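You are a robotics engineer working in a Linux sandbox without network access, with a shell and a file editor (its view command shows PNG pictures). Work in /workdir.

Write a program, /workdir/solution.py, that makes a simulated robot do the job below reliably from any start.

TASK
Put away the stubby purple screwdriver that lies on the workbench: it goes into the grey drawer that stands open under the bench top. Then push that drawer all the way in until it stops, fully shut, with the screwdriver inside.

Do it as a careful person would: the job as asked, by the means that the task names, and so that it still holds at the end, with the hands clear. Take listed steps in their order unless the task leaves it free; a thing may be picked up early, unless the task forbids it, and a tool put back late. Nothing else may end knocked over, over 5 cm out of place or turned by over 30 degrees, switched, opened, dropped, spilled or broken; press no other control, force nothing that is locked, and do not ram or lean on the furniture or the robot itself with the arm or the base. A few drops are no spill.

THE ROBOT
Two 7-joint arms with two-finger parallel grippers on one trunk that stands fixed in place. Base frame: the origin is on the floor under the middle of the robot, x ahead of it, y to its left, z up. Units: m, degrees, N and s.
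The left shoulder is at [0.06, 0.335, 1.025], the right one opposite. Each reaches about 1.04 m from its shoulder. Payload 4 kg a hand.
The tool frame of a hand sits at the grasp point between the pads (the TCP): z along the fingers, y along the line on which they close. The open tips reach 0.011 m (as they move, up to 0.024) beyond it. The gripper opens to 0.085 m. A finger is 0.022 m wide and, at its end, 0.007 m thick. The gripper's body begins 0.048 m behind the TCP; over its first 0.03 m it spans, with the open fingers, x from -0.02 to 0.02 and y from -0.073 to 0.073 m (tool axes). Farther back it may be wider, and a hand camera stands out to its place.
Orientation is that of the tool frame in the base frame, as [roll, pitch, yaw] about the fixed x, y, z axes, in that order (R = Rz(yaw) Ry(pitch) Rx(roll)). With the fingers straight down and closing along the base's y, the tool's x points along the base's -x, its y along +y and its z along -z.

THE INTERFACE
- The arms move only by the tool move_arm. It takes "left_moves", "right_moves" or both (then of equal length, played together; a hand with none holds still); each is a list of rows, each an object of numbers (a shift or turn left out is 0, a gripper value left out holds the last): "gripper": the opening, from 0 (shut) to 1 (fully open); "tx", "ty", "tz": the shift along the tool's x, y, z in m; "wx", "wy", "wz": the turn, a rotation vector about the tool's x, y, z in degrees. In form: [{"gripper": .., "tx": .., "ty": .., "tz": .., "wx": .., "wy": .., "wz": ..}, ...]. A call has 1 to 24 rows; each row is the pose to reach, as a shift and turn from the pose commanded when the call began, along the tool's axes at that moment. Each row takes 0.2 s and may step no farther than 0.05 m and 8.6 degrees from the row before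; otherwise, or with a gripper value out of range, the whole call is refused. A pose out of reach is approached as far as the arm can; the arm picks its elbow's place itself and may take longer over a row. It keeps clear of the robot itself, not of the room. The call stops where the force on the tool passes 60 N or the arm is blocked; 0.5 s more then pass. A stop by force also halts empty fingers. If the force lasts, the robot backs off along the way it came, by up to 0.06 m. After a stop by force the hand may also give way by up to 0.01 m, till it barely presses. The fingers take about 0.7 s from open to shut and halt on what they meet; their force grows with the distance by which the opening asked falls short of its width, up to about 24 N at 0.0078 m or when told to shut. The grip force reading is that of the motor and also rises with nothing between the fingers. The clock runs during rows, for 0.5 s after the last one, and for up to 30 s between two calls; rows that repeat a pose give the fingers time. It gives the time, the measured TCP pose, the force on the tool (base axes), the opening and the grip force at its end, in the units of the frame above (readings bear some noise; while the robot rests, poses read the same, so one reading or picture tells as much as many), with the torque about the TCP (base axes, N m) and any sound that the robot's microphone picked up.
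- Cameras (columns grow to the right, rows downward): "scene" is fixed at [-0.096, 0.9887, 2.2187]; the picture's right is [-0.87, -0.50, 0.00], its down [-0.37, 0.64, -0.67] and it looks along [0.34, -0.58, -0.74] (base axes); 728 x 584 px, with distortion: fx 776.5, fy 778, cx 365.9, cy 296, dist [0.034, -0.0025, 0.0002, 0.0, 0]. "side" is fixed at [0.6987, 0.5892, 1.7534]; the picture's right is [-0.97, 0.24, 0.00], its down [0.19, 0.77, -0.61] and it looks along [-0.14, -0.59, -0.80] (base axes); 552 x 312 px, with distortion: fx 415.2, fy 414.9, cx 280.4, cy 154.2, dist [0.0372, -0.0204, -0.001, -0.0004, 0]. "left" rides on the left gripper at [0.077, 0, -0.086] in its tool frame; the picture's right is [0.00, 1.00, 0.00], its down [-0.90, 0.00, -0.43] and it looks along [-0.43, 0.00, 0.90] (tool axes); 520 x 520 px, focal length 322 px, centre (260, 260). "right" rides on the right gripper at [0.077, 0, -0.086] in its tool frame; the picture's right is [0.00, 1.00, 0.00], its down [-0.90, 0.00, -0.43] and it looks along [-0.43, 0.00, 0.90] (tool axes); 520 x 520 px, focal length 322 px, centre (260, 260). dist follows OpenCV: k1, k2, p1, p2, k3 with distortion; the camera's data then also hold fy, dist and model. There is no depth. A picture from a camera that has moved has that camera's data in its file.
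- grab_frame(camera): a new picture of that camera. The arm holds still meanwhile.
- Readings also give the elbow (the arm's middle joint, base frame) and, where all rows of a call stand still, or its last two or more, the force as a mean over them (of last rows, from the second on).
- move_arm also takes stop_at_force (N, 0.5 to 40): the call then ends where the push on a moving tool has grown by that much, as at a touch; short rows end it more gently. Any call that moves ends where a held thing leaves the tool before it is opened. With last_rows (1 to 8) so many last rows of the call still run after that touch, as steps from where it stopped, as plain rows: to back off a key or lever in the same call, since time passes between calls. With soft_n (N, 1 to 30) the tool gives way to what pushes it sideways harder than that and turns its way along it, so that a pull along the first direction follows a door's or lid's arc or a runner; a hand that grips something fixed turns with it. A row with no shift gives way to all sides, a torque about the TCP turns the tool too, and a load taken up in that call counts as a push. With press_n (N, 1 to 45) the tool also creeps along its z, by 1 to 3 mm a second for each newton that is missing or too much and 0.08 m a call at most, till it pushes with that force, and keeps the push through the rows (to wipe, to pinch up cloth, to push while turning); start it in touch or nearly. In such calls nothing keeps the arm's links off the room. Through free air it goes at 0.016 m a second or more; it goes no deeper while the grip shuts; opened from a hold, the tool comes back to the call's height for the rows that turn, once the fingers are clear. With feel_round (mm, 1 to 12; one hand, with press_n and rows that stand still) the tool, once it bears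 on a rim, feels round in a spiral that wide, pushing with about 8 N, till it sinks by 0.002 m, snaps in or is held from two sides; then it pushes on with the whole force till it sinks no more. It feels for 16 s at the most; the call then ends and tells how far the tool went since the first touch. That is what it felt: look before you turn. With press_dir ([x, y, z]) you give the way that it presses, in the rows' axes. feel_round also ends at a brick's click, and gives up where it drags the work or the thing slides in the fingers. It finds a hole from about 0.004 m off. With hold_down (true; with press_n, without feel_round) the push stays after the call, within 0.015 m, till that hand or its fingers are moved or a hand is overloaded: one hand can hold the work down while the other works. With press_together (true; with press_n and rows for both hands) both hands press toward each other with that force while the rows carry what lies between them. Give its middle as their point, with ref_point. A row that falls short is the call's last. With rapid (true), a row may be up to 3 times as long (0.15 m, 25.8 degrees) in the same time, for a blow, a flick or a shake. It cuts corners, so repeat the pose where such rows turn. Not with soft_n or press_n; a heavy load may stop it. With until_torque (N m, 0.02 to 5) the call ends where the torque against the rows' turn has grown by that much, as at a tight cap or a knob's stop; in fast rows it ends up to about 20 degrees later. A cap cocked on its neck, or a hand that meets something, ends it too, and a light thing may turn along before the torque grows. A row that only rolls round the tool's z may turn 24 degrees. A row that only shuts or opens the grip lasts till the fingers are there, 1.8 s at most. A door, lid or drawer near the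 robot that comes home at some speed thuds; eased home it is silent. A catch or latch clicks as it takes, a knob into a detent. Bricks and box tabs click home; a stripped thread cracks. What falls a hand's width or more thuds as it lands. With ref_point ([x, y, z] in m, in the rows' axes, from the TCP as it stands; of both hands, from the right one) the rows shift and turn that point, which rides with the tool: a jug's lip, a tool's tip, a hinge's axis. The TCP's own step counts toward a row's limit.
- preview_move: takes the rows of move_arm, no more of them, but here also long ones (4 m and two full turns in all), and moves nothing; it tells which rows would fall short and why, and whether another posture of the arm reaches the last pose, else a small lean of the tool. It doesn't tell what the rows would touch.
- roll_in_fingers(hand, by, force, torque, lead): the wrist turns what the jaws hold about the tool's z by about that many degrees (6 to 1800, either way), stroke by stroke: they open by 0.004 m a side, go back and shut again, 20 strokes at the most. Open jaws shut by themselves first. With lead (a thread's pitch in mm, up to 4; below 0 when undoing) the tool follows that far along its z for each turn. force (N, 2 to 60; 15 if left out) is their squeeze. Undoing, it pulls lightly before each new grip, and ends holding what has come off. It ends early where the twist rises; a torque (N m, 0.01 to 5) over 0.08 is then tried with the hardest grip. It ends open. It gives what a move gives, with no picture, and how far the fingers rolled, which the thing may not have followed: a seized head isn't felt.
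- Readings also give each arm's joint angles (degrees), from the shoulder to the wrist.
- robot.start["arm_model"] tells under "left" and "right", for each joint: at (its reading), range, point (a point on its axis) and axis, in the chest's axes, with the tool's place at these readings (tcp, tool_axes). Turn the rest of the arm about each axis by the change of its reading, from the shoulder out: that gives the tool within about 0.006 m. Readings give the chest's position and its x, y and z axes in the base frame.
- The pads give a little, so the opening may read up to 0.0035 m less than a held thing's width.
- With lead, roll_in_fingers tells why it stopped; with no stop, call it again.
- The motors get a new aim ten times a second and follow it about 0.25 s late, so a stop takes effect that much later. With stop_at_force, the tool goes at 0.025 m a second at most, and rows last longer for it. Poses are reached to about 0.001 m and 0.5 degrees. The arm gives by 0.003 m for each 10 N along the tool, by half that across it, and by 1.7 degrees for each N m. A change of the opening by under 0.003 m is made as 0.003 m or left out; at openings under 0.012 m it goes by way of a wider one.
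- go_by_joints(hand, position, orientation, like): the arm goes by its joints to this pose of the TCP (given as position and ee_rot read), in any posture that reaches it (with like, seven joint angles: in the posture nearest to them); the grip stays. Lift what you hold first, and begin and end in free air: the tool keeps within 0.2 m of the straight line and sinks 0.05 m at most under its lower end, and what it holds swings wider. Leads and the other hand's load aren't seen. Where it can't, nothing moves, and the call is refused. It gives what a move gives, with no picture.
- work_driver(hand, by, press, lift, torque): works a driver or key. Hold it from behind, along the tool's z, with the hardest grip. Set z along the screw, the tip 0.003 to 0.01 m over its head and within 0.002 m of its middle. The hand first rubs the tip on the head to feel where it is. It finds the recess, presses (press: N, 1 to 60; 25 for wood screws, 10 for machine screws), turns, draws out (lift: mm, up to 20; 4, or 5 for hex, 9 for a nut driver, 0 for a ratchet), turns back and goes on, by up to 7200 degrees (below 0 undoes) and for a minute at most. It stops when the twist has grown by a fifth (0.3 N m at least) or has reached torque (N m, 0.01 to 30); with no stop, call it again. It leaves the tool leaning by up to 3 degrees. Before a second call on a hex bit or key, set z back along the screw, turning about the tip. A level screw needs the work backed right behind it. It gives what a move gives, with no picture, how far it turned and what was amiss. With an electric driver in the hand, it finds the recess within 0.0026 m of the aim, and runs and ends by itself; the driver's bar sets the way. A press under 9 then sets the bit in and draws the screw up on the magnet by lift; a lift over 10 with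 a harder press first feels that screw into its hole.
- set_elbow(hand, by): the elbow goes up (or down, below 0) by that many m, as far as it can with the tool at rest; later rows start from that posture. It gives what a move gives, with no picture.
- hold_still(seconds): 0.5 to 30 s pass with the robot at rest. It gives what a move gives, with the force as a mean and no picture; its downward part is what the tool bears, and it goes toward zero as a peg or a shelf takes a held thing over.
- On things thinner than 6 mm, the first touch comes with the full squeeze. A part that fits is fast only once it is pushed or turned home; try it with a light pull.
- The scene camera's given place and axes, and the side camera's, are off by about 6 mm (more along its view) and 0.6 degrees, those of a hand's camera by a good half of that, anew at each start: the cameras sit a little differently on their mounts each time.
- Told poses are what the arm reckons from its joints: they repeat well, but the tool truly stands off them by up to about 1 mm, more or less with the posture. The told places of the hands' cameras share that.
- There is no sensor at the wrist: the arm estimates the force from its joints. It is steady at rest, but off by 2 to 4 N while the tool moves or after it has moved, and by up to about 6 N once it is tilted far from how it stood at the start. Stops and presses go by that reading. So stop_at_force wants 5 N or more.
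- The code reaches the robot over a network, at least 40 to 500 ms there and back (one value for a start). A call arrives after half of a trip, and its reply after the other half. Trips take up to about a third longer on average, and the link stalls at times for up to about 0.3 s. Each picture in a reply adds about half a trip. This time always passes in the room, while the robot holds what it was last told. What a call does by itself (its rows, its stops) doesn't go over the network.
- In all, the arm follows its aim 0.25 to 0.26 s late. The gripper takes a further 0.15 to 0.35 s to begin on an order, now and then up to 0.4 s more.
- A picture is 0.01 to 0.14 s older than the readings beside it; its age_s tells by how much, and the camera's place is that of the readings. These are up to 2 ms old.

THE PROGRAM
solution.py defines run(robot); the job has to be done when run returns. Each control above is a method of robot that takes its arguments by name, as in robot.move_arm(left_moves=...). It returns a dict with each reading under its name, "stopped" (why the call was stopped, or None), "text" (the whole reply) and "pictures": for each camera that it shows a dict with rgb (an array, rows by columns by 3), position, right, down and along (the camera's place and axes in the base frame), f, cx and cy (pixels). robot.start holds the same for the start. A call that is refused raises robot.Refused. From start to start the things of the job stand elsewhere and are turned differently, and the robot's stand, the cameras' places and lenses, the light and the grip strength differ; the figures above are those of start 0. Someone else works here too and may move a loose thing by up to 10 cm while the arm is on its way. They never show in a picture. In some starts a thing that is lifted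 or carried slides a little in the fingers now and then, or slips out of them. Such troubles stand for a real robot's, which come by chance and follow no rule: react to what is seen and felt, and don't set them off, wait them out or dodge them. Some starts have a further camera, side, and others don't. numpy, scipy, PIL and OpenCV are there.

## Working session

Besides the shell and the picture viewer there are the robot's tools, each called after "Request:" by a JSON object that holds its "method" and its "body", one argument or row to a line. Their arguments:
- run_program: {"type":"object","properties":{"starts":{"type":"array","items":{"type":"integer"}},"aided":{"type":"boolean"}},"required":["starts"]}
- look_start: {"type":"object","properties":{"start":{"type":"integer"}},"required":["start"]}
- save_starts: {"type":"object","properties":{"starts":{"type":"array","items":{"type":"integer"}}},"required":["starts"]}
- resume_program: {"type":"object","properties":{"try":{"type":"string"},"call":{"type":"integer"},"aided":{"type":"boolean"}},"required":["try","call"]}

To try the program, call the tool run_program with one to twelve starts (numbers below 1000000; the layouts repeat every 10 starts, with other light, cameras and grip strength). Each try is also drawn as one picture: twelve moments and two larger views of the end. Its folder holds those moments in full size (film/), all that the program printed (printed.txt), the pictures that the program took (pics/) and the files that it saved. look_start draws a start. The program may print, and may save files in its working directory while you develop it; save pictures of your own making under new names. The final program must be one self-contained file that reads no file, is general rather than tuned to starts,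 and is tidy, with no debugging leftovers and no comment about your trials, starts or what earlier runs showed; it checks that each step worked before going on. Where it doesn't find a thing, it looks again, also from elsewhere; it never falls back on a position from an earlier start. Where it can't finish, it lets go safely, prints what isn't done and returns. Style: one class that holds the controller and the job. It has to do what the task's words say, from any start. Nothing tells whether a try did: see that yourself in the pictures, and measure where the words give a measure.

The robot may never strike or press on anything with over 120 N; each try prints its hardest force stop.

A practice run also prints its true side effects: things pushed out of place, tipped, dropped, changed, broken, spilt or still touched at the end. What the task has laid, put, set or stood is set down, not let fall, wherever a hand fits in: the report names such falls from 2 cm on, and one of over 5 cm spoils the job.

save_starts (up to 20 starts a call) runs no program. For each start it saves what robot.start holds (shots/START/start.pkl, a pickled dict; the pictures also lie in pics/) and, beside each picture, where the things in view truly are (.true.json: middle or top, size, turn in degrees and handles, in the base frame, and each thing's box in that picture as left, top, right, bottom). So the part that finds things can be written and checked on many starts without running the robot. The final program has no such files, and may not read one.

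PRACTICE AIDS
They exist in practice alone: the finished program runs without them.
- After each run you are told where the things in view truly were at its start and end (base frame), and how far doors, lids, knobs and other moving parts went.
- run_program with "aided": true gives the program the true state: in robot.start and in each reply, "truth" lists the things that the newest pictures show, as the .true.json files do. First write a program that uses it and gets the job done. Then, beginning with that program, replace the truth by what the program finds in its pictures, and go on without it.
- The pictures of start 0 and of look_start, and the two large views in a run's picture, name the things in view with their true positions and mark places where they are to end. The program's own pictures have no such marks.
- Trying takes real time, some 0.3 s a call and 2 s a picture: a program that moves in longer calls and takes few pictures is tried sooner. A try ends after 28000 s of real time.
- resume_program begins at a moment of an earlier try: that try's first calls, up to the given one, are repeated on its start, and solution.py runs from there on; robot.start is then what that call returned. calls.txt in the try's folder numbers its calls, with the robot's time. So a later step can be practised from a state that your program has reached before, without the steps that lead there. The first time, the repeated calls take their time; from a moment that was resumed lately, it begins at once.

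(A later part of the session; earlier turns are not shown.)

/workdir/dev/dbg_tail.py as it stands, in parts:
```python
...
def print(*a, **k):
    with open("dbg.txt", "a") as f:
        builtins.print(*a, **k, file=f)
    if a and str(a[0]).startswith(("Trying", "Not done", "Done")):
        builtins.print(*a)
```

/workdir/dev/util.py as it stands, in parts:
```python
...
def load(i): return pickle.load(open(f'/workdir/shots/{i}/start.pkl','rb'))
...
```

Request:
{"method": "run_program", "body": {
  "starts": [0,1,2,3,4,5,6,7,8,9]
}}

```text
start 0: the program ran to its end; ended at 10 s after 3 calls; force stops 0; side effects: none; picture: runs/011_start0/film.png
truly, at the start (base frame, m): purple stubby screwdriver middle [0.867, -0.052, 0.871], turned 79.0 degrees; left workbench drawer middle [0.641, 0.005, 0.735], slid to 0.27 (shut 0.0, open 0.565)
truly, at the end (base frame, m): purple stubby screwdriver middle [0.867, -0.052, 0.871], turned 79.0 degrees; left workbench drawer middle [0.641, 0.005, 0.735], slid to 0.27 (shut 0.0, open 0.565)
truly, parts that move: left workbench drawer slides from 0 (shut) to 565 (open) mm: 270 at the start, 270 to 270 on the way, 270 at the end
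scenario {'place': (0.25, 0.2, 90, 0)}
cannot stage

start 1: the program ran to its end; ended at 226 s after 115 calls; force stops 0; side effects: none; picture: runs/011_start1/film.png
truly, at the start (base frame, m): purple stubby screwdriver middle [0.733, 0.381, 0.871], turned 147.0 degrees; left workbench drawer middle [0.52, 0.174, 0.735], slid to 0.27 (shut 0.0, open 0.565); new air filter middle [0.636, 0.594, 0.89], turned -45.0 degrees; new blue fifteen amp fuse middle [0.75, 0.453, 0.875], turned -45.0 degrees; fifteen amp spare fuse holder middle [0.75, 0.453, 0.866], turned -45.0 degrees; new green thirty amp fuse middle [0.799, 0.502, 0.875], turned -45.0 degrees; fuse tester key middle [0.833, 0.38, 0.89], slid to -0.0 (shut 0.0, open 0.002); thirty amp spare fuse holder middle [0.799, 0.502, 0.866], turned -45.0 degrees; fuse tester middle [0.856, 0.403, 0.879], turned -45.0 degrees
truly, at the end (base frame, m): purple stubby screwdriver middle [0.645, 0.308, 0.718], turned 135.0 degrees; left workbench drawer middle [0.711, 0.365, 0.735], slid to -0.0 (shut 0.0, open 0.565)
truly, parts that move: left workbench drawer slides from 0 (shut) to 565 (open) mm: 270 at the start, -0 to 270 on the way, -0 at the end; fuse tester key slides from 0 (shut) to 2 (open) mm: -0 at the start, -0 to -0 on the way, -0 at the end; relay tester key slides from 0 (shut) to 2 (open) mm: -0 at the start, -0 to -0 on the way, -0 at the end; right air box clip turns from 0 (shut) to 70 (open) degrees: -0 at the start, -0 to -0 on the way, -0 at the end; left air box clip turns from 0 (shut) to 70 (open) degrees: -0 at the start, -0 to -0 on the way, -0 at the end; middle workbench drawer slides from 0 (shut) to 565 (open) mm: 0 at the start, 0 to 0 on the way, 0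 at the end
scenario {'place': (0.25, 0.2, 90, 0.018)}
Trying again: the fingers missed the handle.
Trying again: the handle does not lie between the fingers.
Done: the screwdriver is in the drawer and the drawer is shut.

start 2: the program ran to its end; ended at 10 s after 3 calls; force stops 0; side effects: none; picture: runs/011_start2/film.png
truly, at the start (base frame, m): purple stubby screwdriver middle [0.907, 0.016, 0.871], turned -9.0 degrees; left workbench drawer inside top [0.754, 0.005, 0.707], turned -90.0 degrees; left workbench drawer middle [0.641, 0.005, 0.735], slid to 0.27 (shut 0.0, open 0.565)
truly, at the end (base frame, m): purple stubby screwdriver middle [0.907, 0.016, 0.871], turned -9.0 degrees; left workbench drawer middle [0.641, 0.005, 0.735], slid to 0.27 (shut 0.0, open 0.565)
truly, parts that move: left workbench drawer slides from 0 (shut) to 565 (open) mm: 270 at the start, 270 to 270 on the way, 270 at the end
scenario {'place': (0.285, -0.13, 90, 0)}
cannot stage

start 3: the program ran to its end; ended at 178 s after 84 calls; force stops 0; side effects: none; picture: runs/011_start3/film.png
truly, at the start (base frame, m): purple stubby screwdriver middle [0.72, 0.06, 0.871], turned -46.0 degrees; left workbench drawer inside top [0.6, 0.254, 0.707], turned -45.0 degrees; left workbench drawer middle [0.52, 0.175, 0.735], slid to 0.27 (shut 0.0, open 0.565); new air filter middle [0.636, 0.594, 0.89], turned -45.0 degrees; new blue fifteen amp fuse middle [0.749, 0.453, 0.875], turned -45.0 degrees; fifteen amp spare fuse holder middle [0.749, 0.453, 0.866], turned -45.0 degrees; new green thirty amp fuse middle [0.799, 0.502, 0.875], turned -45.0 degrees; thirty amp spare fuse holder middle [0.799, 0.502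, 0.866], turned -45.0 degrees; fuse tester key middle [0.833, 0.381, 0.89], slid to -0.0 (shut 0.0, open 0.002); fuse tester middle [0.855, 0.403, 0.879], turned -45.0 degrees
truly, at the end (base frame, m): purple stubby screwdriver middle [0.682, 0.233, 0.718], turned -75.0 degrees; left workbench drawer middle [0.711, 0.366, 0.735], slid to 0.0 (shut 0.0, open 0.565)
truly, parts that move: left workbench drawer slides from 0 (shut) to 565 (open) mm: 270 at the start, -0 to 270 on the way, 0 at the end; fuse tester key slides from 0 (shut) to 2 (open) mm: -0 at the start, -0 to -0 on the way, -0 at the end; relay tester key slides from 0 (shut) to 2 (open) mm: -0 at the start, -0 to -0 on the way, -0 at the end; test pen key slides from 0 (shut) to 2 (open) mm: -0 at the start, -0 to -0 on the way, -0 at the end; middle workbench drawer slides from 0 (shut) to 565 (open) mm: 0 at the start, 0 to 0 on the way, 0 at the end; right air box clip turns from 0 (shut) to 70 (open) degrees: -0 at the start, -0 to -0 on the way, -0 at the end
scenario {'place': (0.285, -0.13, 90, 0.018)}
Done: the screwdriver is in the drawer and the drawer is shut.

start 4: the program ran to its end; ended at 176 s after 80 calls; force stops 0; side effects: none; picture: runs/011_start4/film.png
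truly, at the start (base frame, m): purple stubby screwdriver middle [0.642, -0.107, 0.871], turned 5.0 degrees; left workbench drawer middle [0.528, -0.167, 0.735], slid to 0.27 (shut 0.0, open 0.565)
truly, at the end (base frame, m): purple stubby screwdriver middle [0.67, -0.31, 0.718], turned -105.0 degrees; left workbench drawer middle [0.719, -0.358, 0.735], slid to -0.0 (shut 0.0, open 0.565)
truly, parts that move: left workbench drawer slides from 0 (shut) to 565 (open) mm: 270 at the start, -0 to 270 on the way, -0 at the end; fuse tester key slides from 0 (shut) to 2 (open) mm: -0 at the start, -0 to -0 on the way, -0 at the end; left air box clip turns from 0 (shut) to 70 (open) degrees: -0 at the start, -0 to -0 on the way, -0 at the end; right air box clip turns from 0 (shut) to 70 (open) degrees: -0 at the start, -0 to -0 on the way, -0 at the end; relay tester key slides from 0 (shut) to 2 (open) mm: -0 at the start, -0 to -0 on the way, -0 at the end
scenario {'place': (0.22, 0.2, 0, 0)}
Done: the screwdriver is in the drawer and the drawer is shut.

start 5: the program ran to its end; ended at 182 s after 79 calls; force stops 0; side effects: none; picture: runs/011_start5/film.png
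truly, at the start (base frame, m): purple stubby screwdriver middle [0.454, -0.377, 0.871], turned 15.0 degrees; left workbench drawer middle [0.528, -0.237, 0.735], slid to 0.27 (shut 0.0, open 0.565); brake fluid test pen middle [0.509, -0.743, 0.87], turned -135.0 degrees
truly, at the end (base frame, m): purple stubby screwdriver middle [0.707, -0.315, 0.718], turned 45.0 degrees; left workbench drawer middle [0.719, -0.428, 0.735], slid to -0.0 (shut 0.0, open 0.565)
truly, parts that move: left workbench drawer slides from 0 (shut) to 565 (open) mm: 270 at the start, 0 to 270 on the way, -0 at the end; relay tester key slides from 0 (shut) to 2 (open) mm: -0 at the start, -0 to -0 on the way, -0 at the end; fuse tester key slides from 0 (shut) to 2 (open) mm: -0 at the start, -0 to -0 on the way, -0 at the end; middle workbench drawer slides from 0 (shut) to 565 (open) mm: 0 at the start, 0 to 0 on the way, 0 at the end; test pen key slides from 0 (shut) to 2 (open) mm: -0 at the start, -0 to -0 on the way, -0 at the end
scenario {'place': (0.02, 0.1, 90, 0)}
Done: the screwdriver is in the drawer and the drawer is shut.

start 6: the program ran to its end; ended at 173 s after 82 calls; force stops 0; side effects: none; picture: runs/011_start6/film.png
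truly, at the start (base frame, m): purple stubby screwdriver middle [0.675, -0.069, 0.871], turned 52.0 degrees; left workbench drawer middle [0.528, -0.167, 0.735], slid to 0.27 (shut 0.0, open 0.565); test pen key middle [0.552, -0.629, 0.88], slid to -0.0 (shut 0.0, open 0.002); relay tester key middle [0.649, -0.564, 0.89], slid to -0.0 (shut 0.0, open 0.002); brake fluid test pen middle [0.508, -0.672, 0.87], turned -135.0 degrees; fuse tester key middle [0.734, -0.479, 0.89], slid to -0.0 (shut 0.0, open 0.002); relay tester middle [0.672, -0.587, 0.879], turned -135.0 degrees
truly, at the end (base frame, m): purple stubby screwdriver middle [0.648, -0.304, 0.718], turned -134.0 degrees; left workbench drawer middle [0.719, -0.358, 0.735], slid to -0.0 (shut 0.0, open 0.565)
truly, parts that move: left workbench drawer slides from 0 (shut) to 565 (open) mm: 270 at the start, -0 to 270 on the way, -0 at the end; test pen key slides from 0 (shut) to 2 (open) mm: -0 at the start, -0 to -0 on the way, -0 at the end; relay tester key slides from 0 (shut) to 2 (open) mm: -0 at the start, -0 to -0 on the way, -0 at the end; fuse tester key slides from 0 (shut) to 2 (open) mm: -0 at the start, -0 to -0 on the way, -0 at the end; middle workbench drawer slides from 0 (shut) to 565 (open) mm: 0 at the start, 0 to 0 on the way, 0 at the end
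scenario {'place': (0.04, -0.3, 30, 0)}
Done: the screwdriver is in the drawer and the drawer is shut.

start 7: the program ran to its end; ended at 95 s after 51 calls; force stops 0; side effects: stubby driver on the floor; stubby driver was dropped, not set down; purple stubby screwdriver was let fall 83 cm into its place; picture: runs/011_start7/film.png
truly, at the start (base frame, m): purple stubby screwdriver middle [0.408, -0.384, 0.871], turned -87.0 degrees; left workbench drawer middle [0.528, -0.167, 0.735], slid to 0.27 (shut 0.0, open 0.565); test pen key middle [0.552, -0.629, 0.88], slid to -0.0 (shut 0.0, open 0.002); relay tester key middle [0.649, -0.564, 0.89], slid to -0.0 (shut 0.0, open 0.002); brake fluid test pen middle [0.509, -0.672, 0.87], turned -135.0 degrees; relay tester middle [0.672, -0.587, 0.879], turned -135.0 degrees; fuse tester key middle [0.734, -0.479, 0.89], slid to -0.0 (shut 0.0, open 0.002); fuse tester middle [0.757, -0.502, 0.879], turned -135.0 degrees; brass hose union middle [0.531, -0.755, 0.872], turned -135.0 degrees; breather valve middle [0.616, -0.727, 0.872], turned -135.0 degrees; new blue fifteen amp fuse middle [0.806, -0.396, 0.875], turned -135.0 degrees; fifteen amp spare fuse holder middle [0.806, -0.396, 0.866], turned -135.0 degrees; black charger clamp middle [0.372, -0.844, 0.869], turned -135.0 degrees; thirty amp spare fuse holder middle [0.856, -0.445, 0.866], turned -135.0 degrees
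truly, at the end (base frame, m): left workbench drawer middle [0.528, -0.167, 0.735], slid to 0.27 (shut 0.0, open 0.565); black charger clamp middle [0.372, -0.844, 0.869], turned -135.0 degrees; brake fluid test pen middle [0.509, -0.672, 0.87], turned -135.0 degrees; test pen key middle [0.552, -0.629, 0.88], slid to -0.0 (shut 0.0, open 0.002); brass hose union middle [0.531, -0.755, 0.872], turned -135.0 degrees; red charger clamp middle [0.231, -0.971, 0.869], turned -135.0 degrees; black charger lead middle [0.499, -0.864, 0.864]; middle workbench drawer middle [0.362, -0.715, 0.735], slid to 0.0 (shut 0.0, open 0.565)
truly, parts that move: left workbench drawer slides from 0 (shut) to 565 (open) mm: 270 at the start, 270 to 270 on the way, 270 at the end; test pen key slides from 0 (shut) to 2 (open) mm: -0 at the start, -0 to -0 on the way, -0 at the end; relay tester key slides from 0 (shut) to 2 (open) mm: -0 at the start, -0 to -0 on the way, -0 at the end; fuse tester key slides from 0 (shut) to 2 (open) mm: -0 at the start, -0 to -0 on the way, -0 at the end; left air box clip turns from 0 (shut) to 70 (open) degrees: -0 at the start, -0 to -0 on the way, -0 at the end; middle workbench drawer slides from 0 (shut) to 565 (open) mm: 0 at the start, 0 to 0 on the way, 0 at the end
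scenario {'place': (0.15, 0.35, 45, 0)}
Not done: the screwdriver is not in the drawer and the drawer is not shut, as the screwdriver was not found.

start 8: the program ran to its end; ended at 204 s after 92 calls; force stops 0; side effects: none; picture: runs/011_start8/film.png
truly, at the start (base frame, m): purple stubby screwdriver middle [0.652, 0.099, 0.871], turned -145.0 degrees; left workbench drawer middle [0.541, 0.205, 0.735], slid to 0.27 (shut 0.0, open 0.565)
truly, at the end (base frame, m): purple stubby screwdriver middle [0.708, 0.213, 0.718], turned 45.0 degrees; left workbench drawer middle [0.811, 0.205, 0.735], slid to -0.0 (shut 0.0, open 0.565)
truly, parts that move: left workbench drawer slides from 0 (shut) to 565 (open) mm: 270 at the start, -0 to 270 on the way, -0 at the end; middle workbench drawer slides from 0 (shut) to 565 (open) mm: 0 at the start, 0 to 0 on the way, 0 at the end
scenario {'place': (0.1, -0.4, 120, 0)}
Done: the screwdriver is in the drawer and the drawer is shut.

start 9: the program ran to its end; ended at 176 s after 96 calls; force stops 0; side effects: none; picture: runs/011_start9/film.png
truly, at the start (base frame, m): purple stubby screwdriver middle [0.792, 0.2, 0.871], turned -72.0 degrees; left workbench drawer inside top [0.671, 0.325, 0.707], turned -45.0 degrees; left workbench drawer middle [0.591, 0.245, 0.735], slid to 0.27 (shut 0.0, open 0.565)
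truly, at the end (base frame, m): purple stubby screwdriver middle [0.668, 0.427, 0.718], turned 135.0 degrees; left workbench drawer middle [0.782, 0.436, 0.735], slid to -0.0 (shut 0.0, open 0.565)
truly, parts that move: left workbench drawer slides from 0 (shut) to 565 (open) mm: 270 at the start, -0 to 270 on the way, -0 at the end; fuse tester key slides from 0 (shut) to 2 (open) mm: -0 at the start, -0 to -0 on the way, -0 at the end; relay tester key slides from 0 (shut) to 2 (open) mm: -0 at the start, -0 to -0 on the way, -0 at the end; test pen key slides from 0 (shut) to 2 (open) mm: -0 at the start, -0 to -0 on the way, -0 at the end; middle workbench drawer slides from 0 (shut) to 565 (open) mm: 0 at the start, 0 to 0 on the way, 0 at the end; right air box clip turns from 0 (shut) to 70 (open) degrees: -0 at the start, -0 to -0 on the way, -0 at the end
scenario {'place': (0.28, 0.03, 20, 0)}
Trying again: the screwdriver is no longer where it was seen.
Done: the screwdriver is in the drawer and the drawer is shut.
```

```bash
cd /workdir && cat runs/011_start7/dbg.txt; cat runs/011_start7/calls.txt | cut -c1-200; ls runs/011_start7/pics runs/011_start7/film; echo; cat runs/011_start1/dbg.txt | cut -c1-220; echo; cat runs/011_start9/dbg.txt | cut -c1-220
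```

```text
first fit 4.06 [  0.537   -0.1737   0.8525 -44.841    0.2183]
second fit [  0.533   -0.1725   0.855  -44.5402   0.2139] 0.66 2.94
grasp right 180.0 0.0 40.0 180.0 0.042 4.0
    sighting [ 0.4058 -0.3687  0.866 ] 93.0 0.85
    sighting [ 0.4057 -0.3688  0.866 ] 92.9 0.9
    touch 0.8596 [-0.7  2.5  2.8] stopped in row 14 (right hand): the force on the tool change
    touch 0.8596 [-1.   2.5  2.3] stopped in row 5 (right hand): the force on the tool changed
    sighting [ 0.4056 -0.3686  0.8706] 93.3 0.85
    correction [-0.0014 -0.0014  0.0035]
    closed 0.022 26.9 0.8616
    refit [  0.5323  -0.172    0.8596 -44.231    0.2113]
    touch 0.8615 [-0.1  1.7  2.2] stopped in row 6 (right hand): the force on the tool changed
    touch 0.8617 [0.  1.4 2.5] stopped in row 6 (right hand): the force on the tool changed
---- staged
first fit 4.1 [  0.5371  -0.1737   0.8525 -44.8323   0.2183]
second fit [  0.533   -0.1725   0.8555 -44.5299   0.2138] 0.67 2.97
Not done: the screwdriver is not in the drawer and the drawer is not shut, as the screwdriver was not found.
1 5.6 s go_by_joints
2 9.9 s go_by_joints
3 10.1 s grab_frame
4 14.5 s go_by_joints
5 14.7 s preview_move
6 16.5 s move_arm
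7 16.7 s grab_frame
8 17.0 s preview_move
9 19.1 s move_arm
10 19.3 s grab_frame
11 20.5 s move_arm
12 24.2 s move_arm
13 25.8 s move_arm
14 26.0 s grab_frame
15 27.2 s move_arm
16 29.0 s move_arm
17 30.3 s move_arm
18 33.6 s move_arm
19 37.0 s move_arm
20 40.0 s move_arm
21 42.0 s move_arm
22 44.0 s move_arm
23 45.3 s move_arm
24 47.2 s move_arm
25 48.5 s move_arm
26 50.0 s move_arm
27 56.1 s go_by_joints
28 59.4 s go_by_joints
29 59.6 s grab_frame
30 60.0 s grab_frame
31 60.2 s grab_frame
32 60.6 s grab_frame
33 66.4 s go_by_joints
34 70.7 s go_by_joints
35 70.9 s grab_frame
36 71.6 s grab_frame
37 71.9 s grab_frame
38 74.2 s go_by_joints
39 74.4 s grab_frame
40 76.5 s go_by_joints
41 76.7 s grab_frame
42 79.9 s go_by_joints
43 80.1 s grab_frame
44 81.3 s move_arm
45 85.8 s go_by_joints
46 86.0 s grab_frame
47 89.2 s go_by_joints
48 89.4 s grab_frame
49 93.7 s go_by_joints
50 93.9 s grab_frame
51 95.0 s move_arm
runs/011_start7/film:
00_0s.png
01_6s.png
02_21s.png
03_26s.png
04_34s.png
05_45s.png
06_56s.png
07_66s.png
08_72s.png
09_77s.png
10_94s.png
11_95s.png

runs/011_start7/pics:
000_left.json
000_left.png
000_right.json
000_right.png
000_scene.json
000_scene.png
000_side.json
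000_side.png
004_right.json
004_right.png
009_right.json
009_right.png
012_right.json
012_right.png
018_right.json
018_right.png
037_scene.json
037_scene.png
038_right.json
038_right.png
039_left.json
039_left.png
040_side.json
040_side.png
044_right.json
044_right.png
045_scene.json
045_scene.png
046_side.json
046_side.png
048_right.json
048_right.png
050_right.json
050_right.png
053_right.json
053_right.png
057_right.json
057_right.png
059_right.json
059_right.png
062_right.json
062_right.png

first fit 4.49 [ 0.5265  0.1881  0.8604 44.941   0.2162]
second fit [ 0.5244  0.1796  0.8671 44.625   0.2109] 0.69 3.64
grasp left 180.0 0.0 10.0 0.0 0.042 0.25
    sighting [0.7467 0.3756 0.8781] 146.3 0.76
    sighting [0.7435 0.3768 0.8781] 146.3 0.71
    touch 0.8597 [0.8 1.  0.7] stopped in row 7 (left hand): the force on the tool changed 
    touch 0.86 [1.6 0.8 1.3] stopped in row 7 (left hand): the force on the tool changed 
    sighting [0.7472 0.3746 0.871 ] 146.3 0.72
    correction [ 0.0032 -0.002   0.0038]
    closed 0.0221 32.7 0.8615
    refit [ 0.53    0.1801  0.86   44.434   0.2153]
    touch 0.8615 [ 0.1  1.3 -0.4] stopped in row 5 (left hand): the force on the tool changed 
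    touch 0.8615 [0.4 1.4 0. ] stopped in row 5 (left hand): the force on the tool changed 
---- staged
first fit 4.49 [ 0.5265  0.1881  0.8605 44.9622  0.2161]
second fit [ 0.5243  0.1795  0.8676 44.6359  0.2107] 0.68 3.62
seen bench [0.269 0.198 0.011] 135 0.81 0.34
grasp left 0.0 0.0 10.0 0.0 0.042 0.25
    sighting [0.5743 0.5057 0.8786] 134.1 0.75
    sighting [0.5761 0.504  0.8786] 134.5 0.68
    touch 0.8782 [-1.2  0.2 -0.2] stopped in row 13 (left hand): the force on the tool changed
    touch 0.8781 [-0.9  0.9  0.8] stopped in row 5 (left hand): the force on the tool changed 
    sighting [0.5851 0.495  0.8891] 134.7 0.49
    correction [ 0.0088 -0.008   0.0037]
    closed 0.0 22.8 0.8815
Trying again: the fingers missed the handle.
seen bench [0.256 0.19  0.011] 131 0.64 0.19
grasp left -10.0 10.0 20.0 0.0 0.04 64.023
    sighting [0.5706 0.4927 0.8891] 131.4 0.67
    sighting [0.574  0.4882 0.8891] 131.6 0.55
    touch 0.8595 [0.3 0.3 2.4] stopped in row 10 (left hand): the force on the tool changed
    touch 0.8595 [ 1.1 -0.1  1.7] stopped in row 5 (left hand): the force on the tool changed 
    sighting [0.562  0.507  0.8705] 130.1 0.56
Trying again: the handle does not lie between the fingers.
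seen bench [0.256 0.202 0.011] 131 0.77 0.19
grasp left -10.0 10.0 20.0 0.0 0.04 63.566
    sighting [0.5642 0.5034 0.8705] 131.4 0.79
    sighting [0.5645 0.5038 0.8705] 131.0 0.73
    touch 0.8597 [-0.6 -1.   3.4] stopped in row 5 (left hand): the force on the tool changed 
    touch 0.8597 [-1.2 -0.7  2.6] stopped in row 6 (left hand): the force on the tool changed 
    sighting [0.5636 0.5056 0.8707] 131.0 0.62
    correction [-0.0013  0.0017  0.0035]
    closed 0.0221 32.9 0.8618
    refit [ 0.5303  0.1801  0.8597 44.4446  0.2154]
    carried None 0.0221 [0.25  0.203 0.063]
    carried None 0.0221 [-0.098 -0.007 -0.087]
    touch 0.7087 [-0.9 -0.8  0.3] stopped in row 16 (left hand): the force on the tool changed
    touch 0.7087 [-0.7 -0.4  0.6] stopped in row 5 (left hand): the force on the tool changed 
    set down -0.151 0.0221
seen drawer [-0.102 -0.002 -0.142] 135 0.92 0.32
push left 2.7 [0.037 0.019]
35.8/19 39.7/19 43.5/18 47.9/16 51.8/14 54.4/16 55.4/19 56.1/23 56.0/26 56.0/31    pushed None True -0.056
Done: the screwdriver is in the drawer and the drawer is shut.

first fit 4.73 [ 0.5973  0.2502  0.8633 45.0333  0.2115]
second fit [ 0.5969  0.2497  0.8625 45.1261  0.2111] 0.91 5.08
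grasp left 190.0 10.0 30.0 180.0 0.048 3.25
    sighting [0.787  0.2122 0.8735] 108.8 0.87
    sighting [0.7867 0.2121 0.8735] 109.0 0.89
    touch 0.8614 [ 0.6 -0.4  1.1] stopped in row 6 (left hand): the force on the tool changed 
    touch 0.8614 [-0.8 -0.5  0.4] stopped in row 7 (left hand): the force on the tool changed 
    sighting [0.7865 0.2123 0.8724] 108.4 0.91
    correction [-0.0003  0.      0.0046]
    closed 0.022 42.7 0.8637
    refit [ 0.5973  0.2498  0.8614 45.1485  0.2116]
    touch 0.8627 [-0.7 -1.5 -0.3] stopped in row 6 (left hand): the force on the tool changed 
    touch 0.8627 [0.3 0.  0. ] stopped in row 5 (left hand): the force on the tool changed 
---- staged
first fit 4.74 [ 0.5977  0.2503  0.863  45.0423  0.2117]
second fit [ 0.597   0.2499  0.8624 45.1384  0.2113] 0.91 5.08
seen bench [0.279 0.031 0.011] 67 0.75 0.54
grasp left -10.0 10.0 20.0 0.0 0.048 2.0
    sighting [0.7716 0.4692 0.8734] 66.4 0.78
    sighting [0.7707 0.4685 0.8734] 66.6 0.71
    touch 0.8607 [-1.6 -0.3  1.1] stopped in row 6 (left hand): the force on the tool changed 
    touch 0.8607 [-1.5 -0.4  0.5] stopped in row 7 (left hand): the force on the tool changed 
Trying again: the screwdriver is no longer where it was seen.
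seen bench [0.279 0.032 0.011] 67 0.78 0.18
grasp left -10.0 10.0 20.0 0.0 0.048 2.0
    sighting [0.7721 0.4706 0.8717] 66.3 0.8
    sighting [0.772  0.4699 0.8717] 66.7 0.74
    touch 0.8608 [-0.4 -1.7 -0.3] stopped in row 6 (left hand): the force on the tool changed 
    touch 0.8608 [-0.8 -2.8  0.6] stopped in row 7 (left hand): the force on the tool changed 
    sighting [0.7715 0.4697 0.8718] 66.1 0.66
    correction [-0.0008  0.0001  0.0045]
    closed 0.022 42.5 0.8619
    refit [ 0.5976  0.2501  0.8608 45.1749  0.212 ]
    carried None 0.022 [0.272 0.031 0.063]
    carried None 0.022 [-0.096  0.055 -0.088]
    touch 0.7085 [-0.8 -1.8 -0.6] stopped in row 16 (left hand): the force on the tool changed
    touch 0.7084 [-0.5 -1.6  0. ] stopped in row 4 (left hand): the force on the tool changed 
    set down -0.1524 0.022
seen drawer [-0.096  0.061 -0.142] 135 0.93 0.32
push left 1.8 [0.036 0.026]
34.7/10 37.0/10 41.7/8 45.2/5 49.0/4 54.4/3 56.0/6 57.3/9 57.3/13 57.3/18 57.4/23    pushed None True -0.0574
Done: the screwdriver is in the drawer and the drawer is shut.
```

View /workdir/runs/011_start7/film.png

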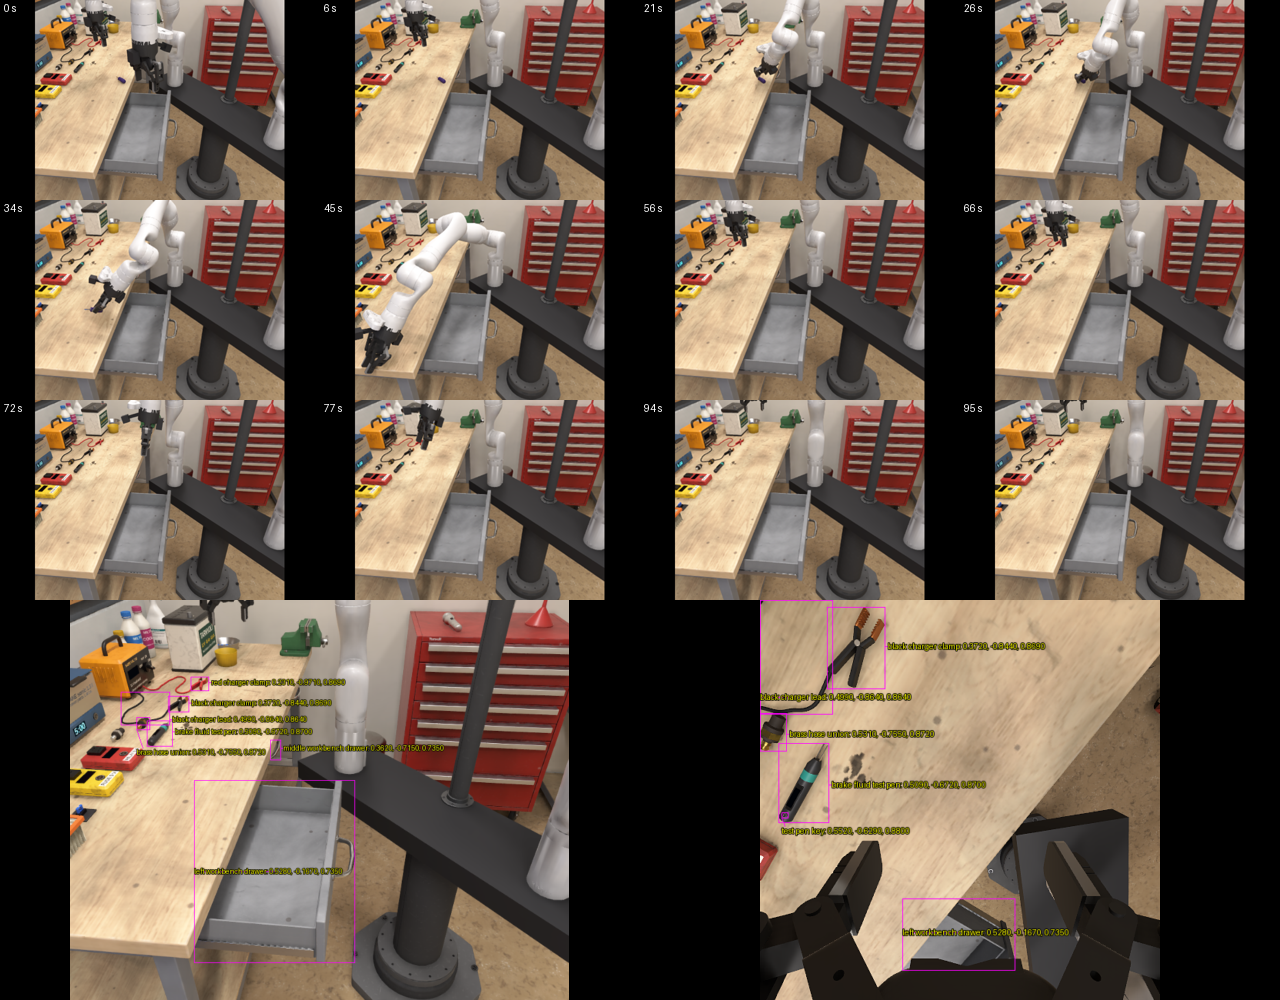

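```bash
cd /workdir && ls runs/011_start9/pics | grep png | tr '\n' ' '; cat dev/util.py | head -60; python3 - <<'E'
import cv2,glob,numpy as np
fs=sorted(glob.glob('/workdir/runs/011_start9/pics/*left.png'))
print(fs)
ims=[cv2.putText(cv2.resize(cv2.imread(f),(346,346)),f[-12:],(5,20),0,0.6,(0,255,0),2) for f in fs[-10:]]
while len(ims)%4: ims.append(ims[0]*0)
cv2.imwrite('/tmp/a.png',np.vstack([np.hstack(ims[i:i+4]) for i in range(0,len(ims),4)]))
E
```

```text
000_left.png 000_right.png 000_scene.png 000_side.png 005_left.png 009_left.png 013_left.png 019_left.png 039_scene.png 040_right.png 041_left.png 042_side.png 047_left.png 052_left.png 055_left.png 061_left.png 065_left.png 069_left.png 073_left.png 079_left.png 093_left.png import pickle, numpy as np, cv2, json
from scipy.spatial.transform import Rotation as Rot
def load(i): return pickle.load(open(f'/workdir/shots/{i}/start.pkl','rb'))
def truth(i):
    t={}
    import glob
    for f in glob.glob(f'/workdir/shots/{i}/pics/*.true.json'):
        for th in json.load(open(f))['things']: t[th['name']]=th
    return t
def project(p,P):
    P=np.asarray(P,float); R=np.array([p['right'],p['down'],p['along']])
    c=(P-np.array(p['position']))@R.T
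    x=c[...,0]/c[...,2]; y=c[...,1]/c[...,2]
    if 'dist' in p:
        k1,k2,p1,p2,k3=p['dist']; r2=x*x+y*y; g=1+k1*r2+k2*r2*r2+k3*r2**3
        x,y=x*g+2*p1*x*y+p2*(r2+2*x*x), y*g+p1*(r2+2*y*y)+2*p2*x*y
    return np.stack([p['cx']+p['f']*x,p['cy']+p.get('fy',p['f'])*y],-1)
def box_edges(lo,hi):
    import itertools
    c=np.array(list(itertools.product(*zip(lo,hi))))
    return [(c[i],c[j]) for i in range(8) for j in range(i) if bin(i^j).count('1')==1]
def draw(im,p,edges,col,scale=1,off=(0,0),shift=-0.5):
    for a,b in edges:
        P=np.linspace(a,b,12)
        R=np.array([p['right'],p['down'],p['along']])
        ok=((P-np.array(p['position']))@R.T)[:,2]>0.02
        if ok.sum()<2: continue
        uv=(project(p,P[ok])-off)*scale+shift
        cv2.polylines(im,[np.round(uv*16).astype(np.int32)],False,col,1,cv2.LINE_AA,4)
def drawer_frame(t):
    d=t['left workbench drawer']; a=-np.array(d['axis']); a/=np.linalg.norm(a)
    l=np.array([-a[1],a[0],0]); h=np.array(d['handles'][0]); h[2]=0
    return h,np.stack([a,l,[0,0,1]],1)
['/workdir/runs/011_start9/pics/000_left.png', '/workdir/runs/011_start9/pics/005_left.png', '/workdir/runs/011_start9/pics/009_left.png', '/workdir/runs/011_start9/pics/013_left.png', '/workdir/runs/011_start9/pics/019_left.png', '/workdir/runs/011_start9/pics/041_left.png', '/workdir/runs/011_start9/pics/047_left.png', '/workdir/runs/011_start9/pics/052_left.png', '/workdir/runs/011_start9/pics/055_left.png', '/workdir/runs/011_start9/pics/061_left.png', '/workdir/runs/011_start9/pics/065_left.png', '/workdir/runs/011_start9/pics/069_left.png', '/workdir/runs/011_start9/pics/073_left.png', '/workdir/runs/011_start9/pics/079_left.png', '/workdir/runs/011_start9/pics/093_left.png']
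```

View /tmp/a.png

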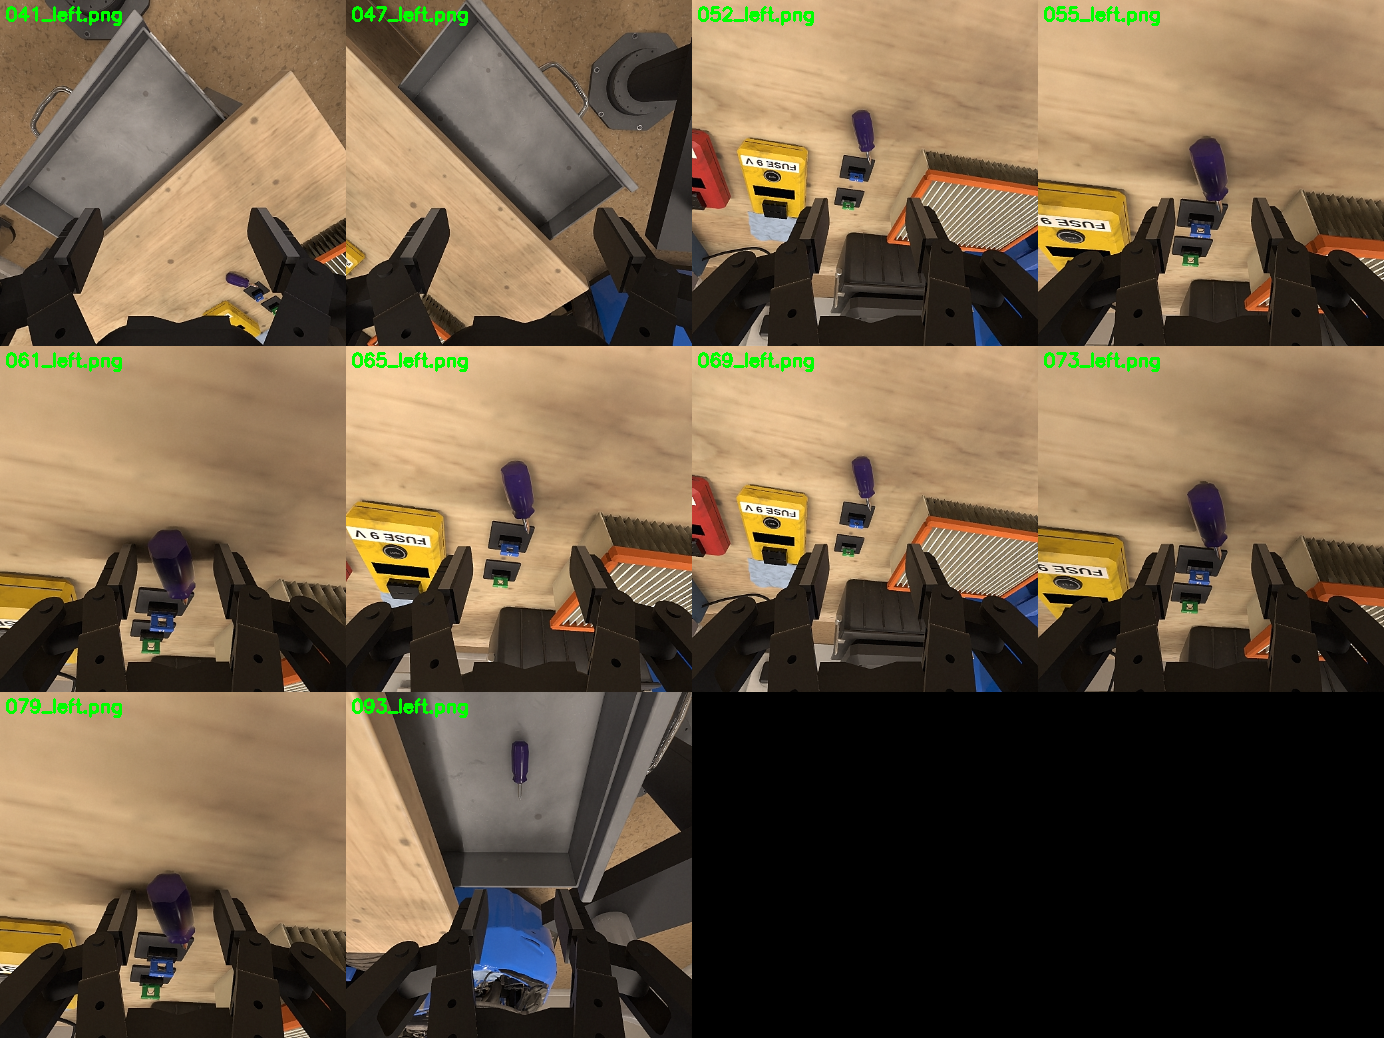

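```bash
cd /workdir && cat > dev/tp.py <<'E'
import cv2,glob,numpy as np,sys,pickle
def patches(rgb):
    logs=np.log(cv2.GaussianBlur(rgb.astype(np.float32),(0,0),0.8)+8)
    red,blue=(logs[...,c]-logs[...,1] for c in (0,2))
    hue=(red>0.15*blue)&(red<1.1*blue+0.1)&(logs[...,2]>3.5)
    core=hue&(blue>0.27)&(red<0.85*blue)&(logs[...,2]>3.9)
    mask=cv2.morphologyEx((hue&(blue>0.17)).astype(np.uint8),cv2.MORPH_CLOSE,np.ones((5,5),np.uint8))
    n,lab=cv2.connectedComponents(mask)
    s=np.bincount(lab.ravel(),minlength=n); c=np.bincount(lab[core],minlength=n)
    out=[]
    for l in range(1,n):
        if s[l]>=25:
            m=lab==l; ys,xs=np.nonzero(m)
            out.append((s[l],c[l]/s[l],np.median(red[m]),np.median(blue[m]),np.median(np.exp(logs[...,2][m])-8),xs.mean(),ys.mean(),np.median(np.exp(logs[...,1]))))
    return out
R=[]
fs=sorted(glob.glob('runs/*/pics/*.png'))
print(len(fs))
for f in fs:
    rgb=cv2.imread(f)[...,::-1]
    for p in patches(rgb): R.append((f,)+p)
pickle.dump(R,open('/tmp/R.pkl','wb'))
big=[r for r in R if r[1]>1500]
big.sort(key=lambda r:r[2])
for r in big[:40]: print(r[0][5:],r[1],np.round(r[2:],2))
print(len(big))
E
python3 dev/tp.py
```

```text
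1027
006_start11/pics/029_left.png 1526 [0.0000e+00 2.0000e-01 5.7000e-01 2.9090e+01 2.7619e+02 2.7646e+02
 6.2880e+01]
006_start11/pics/029_left.png 1640 [1.0000e-02 1.6000e-01 5.2000e-01 3.0630e+01 2.7128e+02 3.6237e+02
 6.2880e+01]
007_start453/pics/024_left.png 5394 [1.5000e-01 2.7000e-01 5.6000e-01 3.5470e+01 2.5941e+02 3.1261e+02
 1.0800e+02]
006_start14/pics/028_right.png 4437 [1.5000e-01 3.5000e-01 6.4000e-01 3.6650e+01 2.6269e+02 3.1663e+02
 7.5730e+01]
011_start9/pics/061_left.png 3716 [1.7000e-01 3.2000e-01 3.5000e-01 4.1960e+01 2.5890e+02 3.2329e+02
 1.3319e+02]
005_start3/pics/020_left.png 4155 [2.4000e-01 3.3000e-01 5.7000e-01 3.7520e+01 2.6929e+02 3.1476e+02
 1.0975e+02]
009_start3/pics/023_left.png 4218 [2.4000e-01 3.3000e-01 5.8000e-01 3.7550e+01 2.6806e+02 3.1997e+02
 1.1368e+02]
011_start9/pics/079_left.png 3866 [2.5000e-01 3.2000e-01 3.8000e-01 4.3660e+01 2.5791e+02 3.2061e+02
 1.3297e+02]
006_start18/pics/027_left.png 2901 [2.7000e-01 2.0000e-01 3.9000e-01 3.7750e+01 2.5430e+02 3.2189e+02
 1.2501e+02]
007_start231/pics/031_left.png 2218 [2.7000e-01 1.8000e-01 3.7000e-01 3.7530e+01 2.5846e+02 3.2501e+02
 1.2429e+02]
006_start13/pics/029_left.png 2357 [3.0000e-01 2.3000e-01 4.8000e-01 3.7970e+01 2.5927e+02 3.5748e+02
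 7.5820e+01]
009_start3/pics/030_left.png 1828 [3.2000e-01 2.3000e-01 4.3000e-01 4.0470e+01 2.6900e+02 3.5725e+02
 6.2880e+01]
006_start18/pics/030_left.png 2676 [3.4000e-01 1.5000e-01 4.8000e-01 4.0720e+01 2.5611e+02 3.3189e+02
 9.0400e+01]
006_start14/pics/018_right.png 5130 [  0.35   0.35   0.55  39.14 257.27 322.64 107.02]
005_start8/pics/024_left.png 2999 [3.7000e-01 2.3000e-01 3.8000e-01 4.2410e+01 2.5674e+02 3.2283e+02
 1.3417e+02]
007_start342/pics/031_left.png 4725 [3.8000e-01 2.5000e-01 8.8000e-01 3.9390e+01 2.5033e+02 3.3422e+02
 4.9850e+01]
007_start453/pics/019_left.png 5873 [3.8000e-01 3.0000e-01 6.5000e-01 4.0510e+01 2.6448e+02 3.3357e+02
 1.1793e+02]
006_start14/pics/025_right.png 4872 [  0.4    0.35   0.57  41.34 263.08 323.03 130.04]
010_start8/pics/023_left.png 2588 [4.1000e-01 2.7000e-01 3.8000e-01 4.1890e+01 3.0639e+02 2.8817e+02
 1.6375e+02]
006_start18/pics/020_left.png 4707 [4.1000e-01 2.4000e-01 5.6000e-01 4.0080e+01 2.6420e+02 3.3042e+02
 1.4852e+02]
007_start908/pics/031_left.png 4193 [4.2000e-01 2.0000e-01 4.7000e-01 4.3920e+01 2.6481e+02 3.2306e+02
 1.0833e+02]
007_start453/pics/027_left.png 5310 [4.3000e-01 2.6000e-01 6.2000e-01 4.1180e+01 2.6158e+02 3.1614e+02
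 1.1641e+02]
007_start908/pics/028_left.png 3319 [4.4000e-01 2.4000e-01 4.4000e-01 4.4950e+01 2.6493e+02 3.2312e+02
 1.5603e+02]
009_start3/pics/019_left.png 5183 [  0.45   0.34   0.58  42.15 262.03 317.74 122.9 ]
007_start908/pics/024_left.png 4053 [4.7000e-01 2.5000e-01 4.8000e-01 4.3390e+01 2.6716e+02 3.1640e+02
 1.6300e+02]
006_start19/pics/020_left.png 5965 [  0.48   0.36   0.46  47.49 257.31 324.95 156.38]
010_start3/pics/019_left.png 5146 [  0.48   0.35   0.61  42.57 262.7  319.9  123.41]
010_start3/pics/046_left.png 5636 [  0.48   0.34   0.64  43.4  264.01 331.1  117.69]
010_start1/pics/077_left.png 5749 [5.0000e-01 2.4000e-01 5.5000e-01 4.4510e+01 2.6135e+02 3.2837e+02
 1.5545e+02]
005_start8/pics/021_left.png 3289 [5.2000e-01 2.5000e-01 5.0000e-01 4.7240e+01 2.5684e+02 3.2241e+02
 1.5943e+02]
010_start12/pics/051_left.png 4926 [5.3000e-01 3.0000e-01 5.0000e-01 5.5770e+01 2.5948e+02 3.2336e+02
 2.0851e+02]
011_start1/pics/105_left.png 4192 [5.4000e-01 2.1000e-01 3.5000e-01 5.0820e+01 2.5969e+02 3.2740e+02
 1.0588e+02]
009_start3/pics/027_left.png 4297 [  0.54   0.34   0.64  43.2  268.35 321.5  119.8 ]
007_start342/pics/028_left.png 4116 [5.4000e-01 2.1000e-01 7.7000e-01 4.4600e+01 2.4994e+02 3.3564e+02
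 1.0156e+02]
005_start3/pics/023_left.png 4440 [  0.57   0.33   0.6   44.09 268.61 315.59 121.89]
010_start6/pics/020_right.png 4954 [5.7000e-01 2.5000e-01 4.1000e-01 6.5160e+01 3.9610e+02 3.2701e+02
 1.5131e+02]
006_start19/pics/014_left.png 3424 [  0.57   0.33   0.38  64.74 257.69 300.62 162.37]
006_start13/pics/019_left.png 5042 [5.8000e-01 3.2000e-01 5.7000e-01 4.5560e+01 2.5880e+02 3.3377e+02
 1.3457e+02]
011_start1/pics/087_left.png 2942 [5.9000e-01 1.8000e-01 3.4000e-01 5.9450e+01 2.6069e+02 3.5372e+02
 1.0768e+02]
007_start908/pics/020_left.png 4279 [6.0000e-01 2.4000e-01 4.8000e-01 5.2420e+01 2.5901e+02 3.3319e+02
 1.6537e+02]
474
```

```bash
cd /workdir && cat > dev/tp2.py <<'E'
import cv2,glob,numpy as np,sys,pickle
from multiprocessing import Pool
np.set_printoptions(suppress=True,linewidth=200)
def patches(f):
    rgb=cv2.imread(f)[...,::-1]
    logs=np.log(cv2.GaussianBlur(rgb.astype(np.float32),(0,0),0.8)+8)
    red,blue=(logs[...,c]-logs[...,1] for c in (0,2))
    hue=(red>0.15*blue)&(red<1.1*blue+0.1)&(logs[...,2]>3.3)
    core=hue&(blue>0.27)&(red<0.85*blue)&(logs[...,2]>3.9)
    raw=hue&(blue>0.17)
    mask=cv2.morphologyEx(raw.astype(np.uint8),cv2.MORPH_CLOSE,np.ones((5,5),np.uint8))
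    n,lab,st,cen=cv2.connectedComponentsWithStats(mask)
    c=np.bincount(lab[core],minlength=n)
    out=[]
    for l in range(1,n):
        s=st[l,4]
        if s>=12:
            m=lab==l; x,y=cen[l].astype(int); h=int(max(st[l,2],st[l,3])*0.7)+12
            crop=cv2.getRectSubPix(np.ascontiguousarray(rgb[...,::-1]),(2*h,2*h),(float(x),float(y)))
            out.append(dict(f=f,n=s,core=c[l],fill=raw[m].mean(),red=red[m].mean(),blue=blue[m].mean(),b75=np.percentile(blue[m],75),lum=logs[...,2][m].mean(),xy=(x,y),crop=cv2.resize(crop,(64,64),interpolation=cv2.INTER_AREA)))
    return out
if __name__=='__main__':
    fs=sorted(glob.glob('runs/*/pics/*.png'))+sorted(glob.glob('shots/*/pics/*.png'))
    with Pool(4) as p: R=sum(p.map(patches,fs,8),[])
    pickle.dump(R,open('/tmp/R.pkl','wb')); print(len(R))
E
python3 dev/tp2.py && python3 - <<'E'
import pickle,numpy as np,cv2
R=pickle.load(open('/tmp/R.pkl','rb'))
old=lambda r:r['core']>=6 and r['core']>0.2*r['n']
print(sum(map(old,R)),len(R))
im=np.full((900,1400,3),255,np.uint8)
for k,(key,lo,hi) in enumerate((('blue',0.1,0.9),('lum',3.2,5.0))):
    for r in R:
        x=int(40+np.log(r['n']/10)/np.log(1000)*620)+700*k; y=int(880-(r[key]-lo)/(hi-lo)*860)
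        cv2.circle(im,(x,y),2,(0,160,0) if old(r) else (0,0,220),-1)
    for v in np.arange(lo,hi,0.1):
        y=int(880-(v-lo)/(hi-lo)*860); cv2.putText(im,f'{v:.1f}',(700*k,y),0,0.4,(0,0,0))
    for n in (10,30,100,300,1000,3000): cv2.putText(im,str(n),(int(40+np.log(n/10)/np.log(1000)*620)+700*k,895),0,0.4,(0,0,0))
cv2.imwrite('/tmp/a.png',im)
E
```

```text
1292
1119 1292
```

View /tmp/a.png

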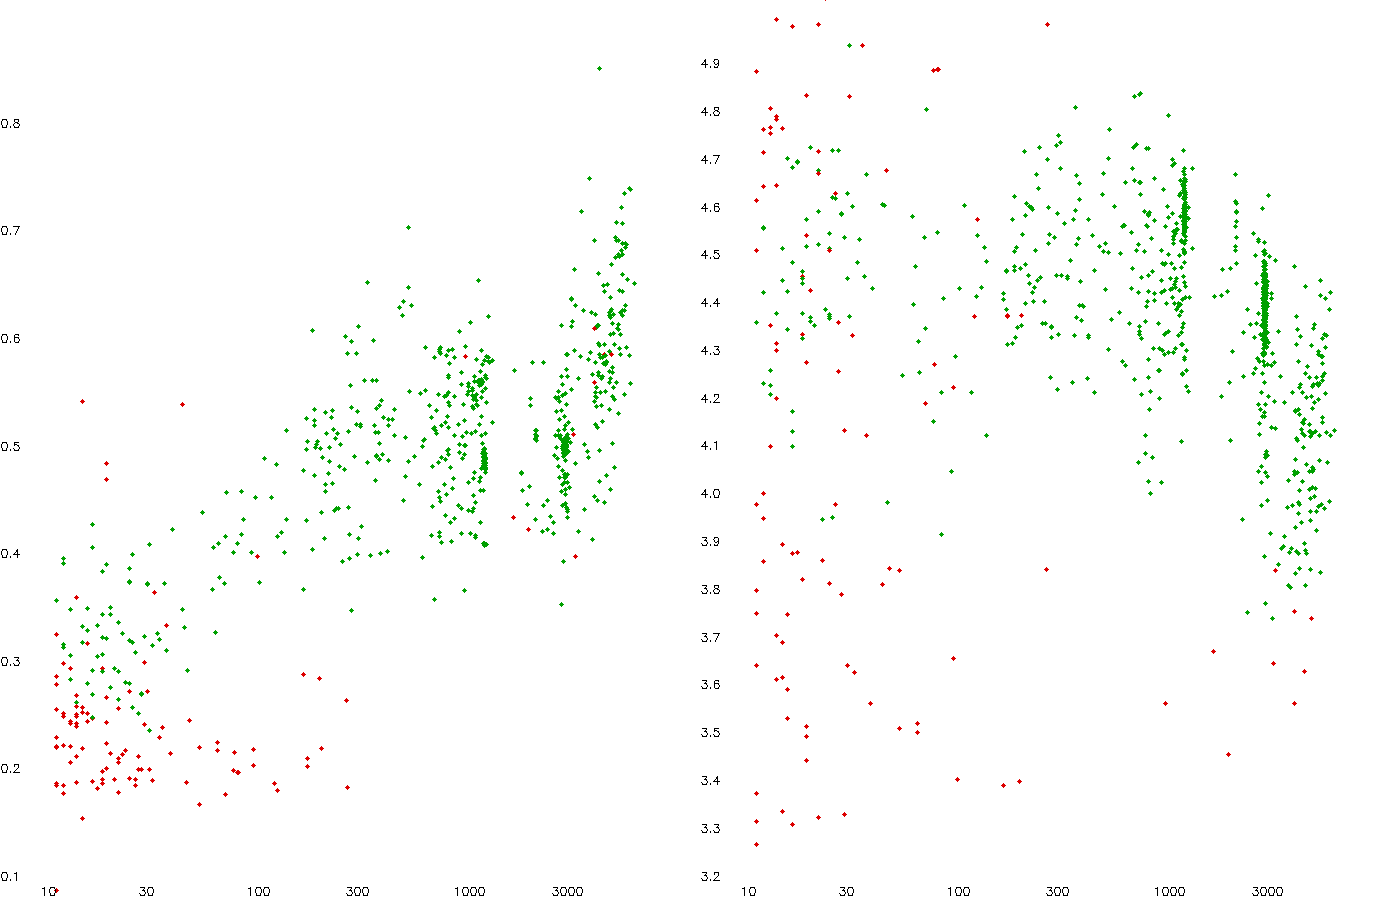

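```bash
cd /workdir && python3 - <<'E'
import pickle,numpy as np,cv2
R=pickle.load(open('/tmp/R.pkl','rb'))
old=lambda r:r['core']>=6 and r['core']>0.2*r['n']
def sheet(L):
    ims=[]
    for r in L:
        im=np.zeros((96,80,3),np.uint8); im[:64,8:72]=np.clip(r['crop']*1.5,0,255)
        cv2.putText(im,f"{r['n']} {r['lum']:.1f}",(0,76),0,0.35,(255,255,255)); cv2.putText(im,f"b{r['blue']:.2f} r{r['red']:.2f}",(0,90),0,0.35,(255,255,255)); ims.append(im)
    while len(ims)%17: ims.append(ims[0]*0)
    return np.vstack([np.hstack(ims[i:i+17]) for i in range(0,len(ims),17)])
A=sorted([r for r in R if not old(r) and (r['n']>=30 or r['blue']>0.28)],key=lambda r:-r['n'])
B=sorted([r for r in R if old(r) and 28<r['n']<170],key=lambda r:-r['n'])
cv2.imwrite('/tmp/a.png',np.vstack([sheet(A),np.full((8,17*80,3),255,np.uint8),sheet(B)]))
E
```

```text
(no output)
```

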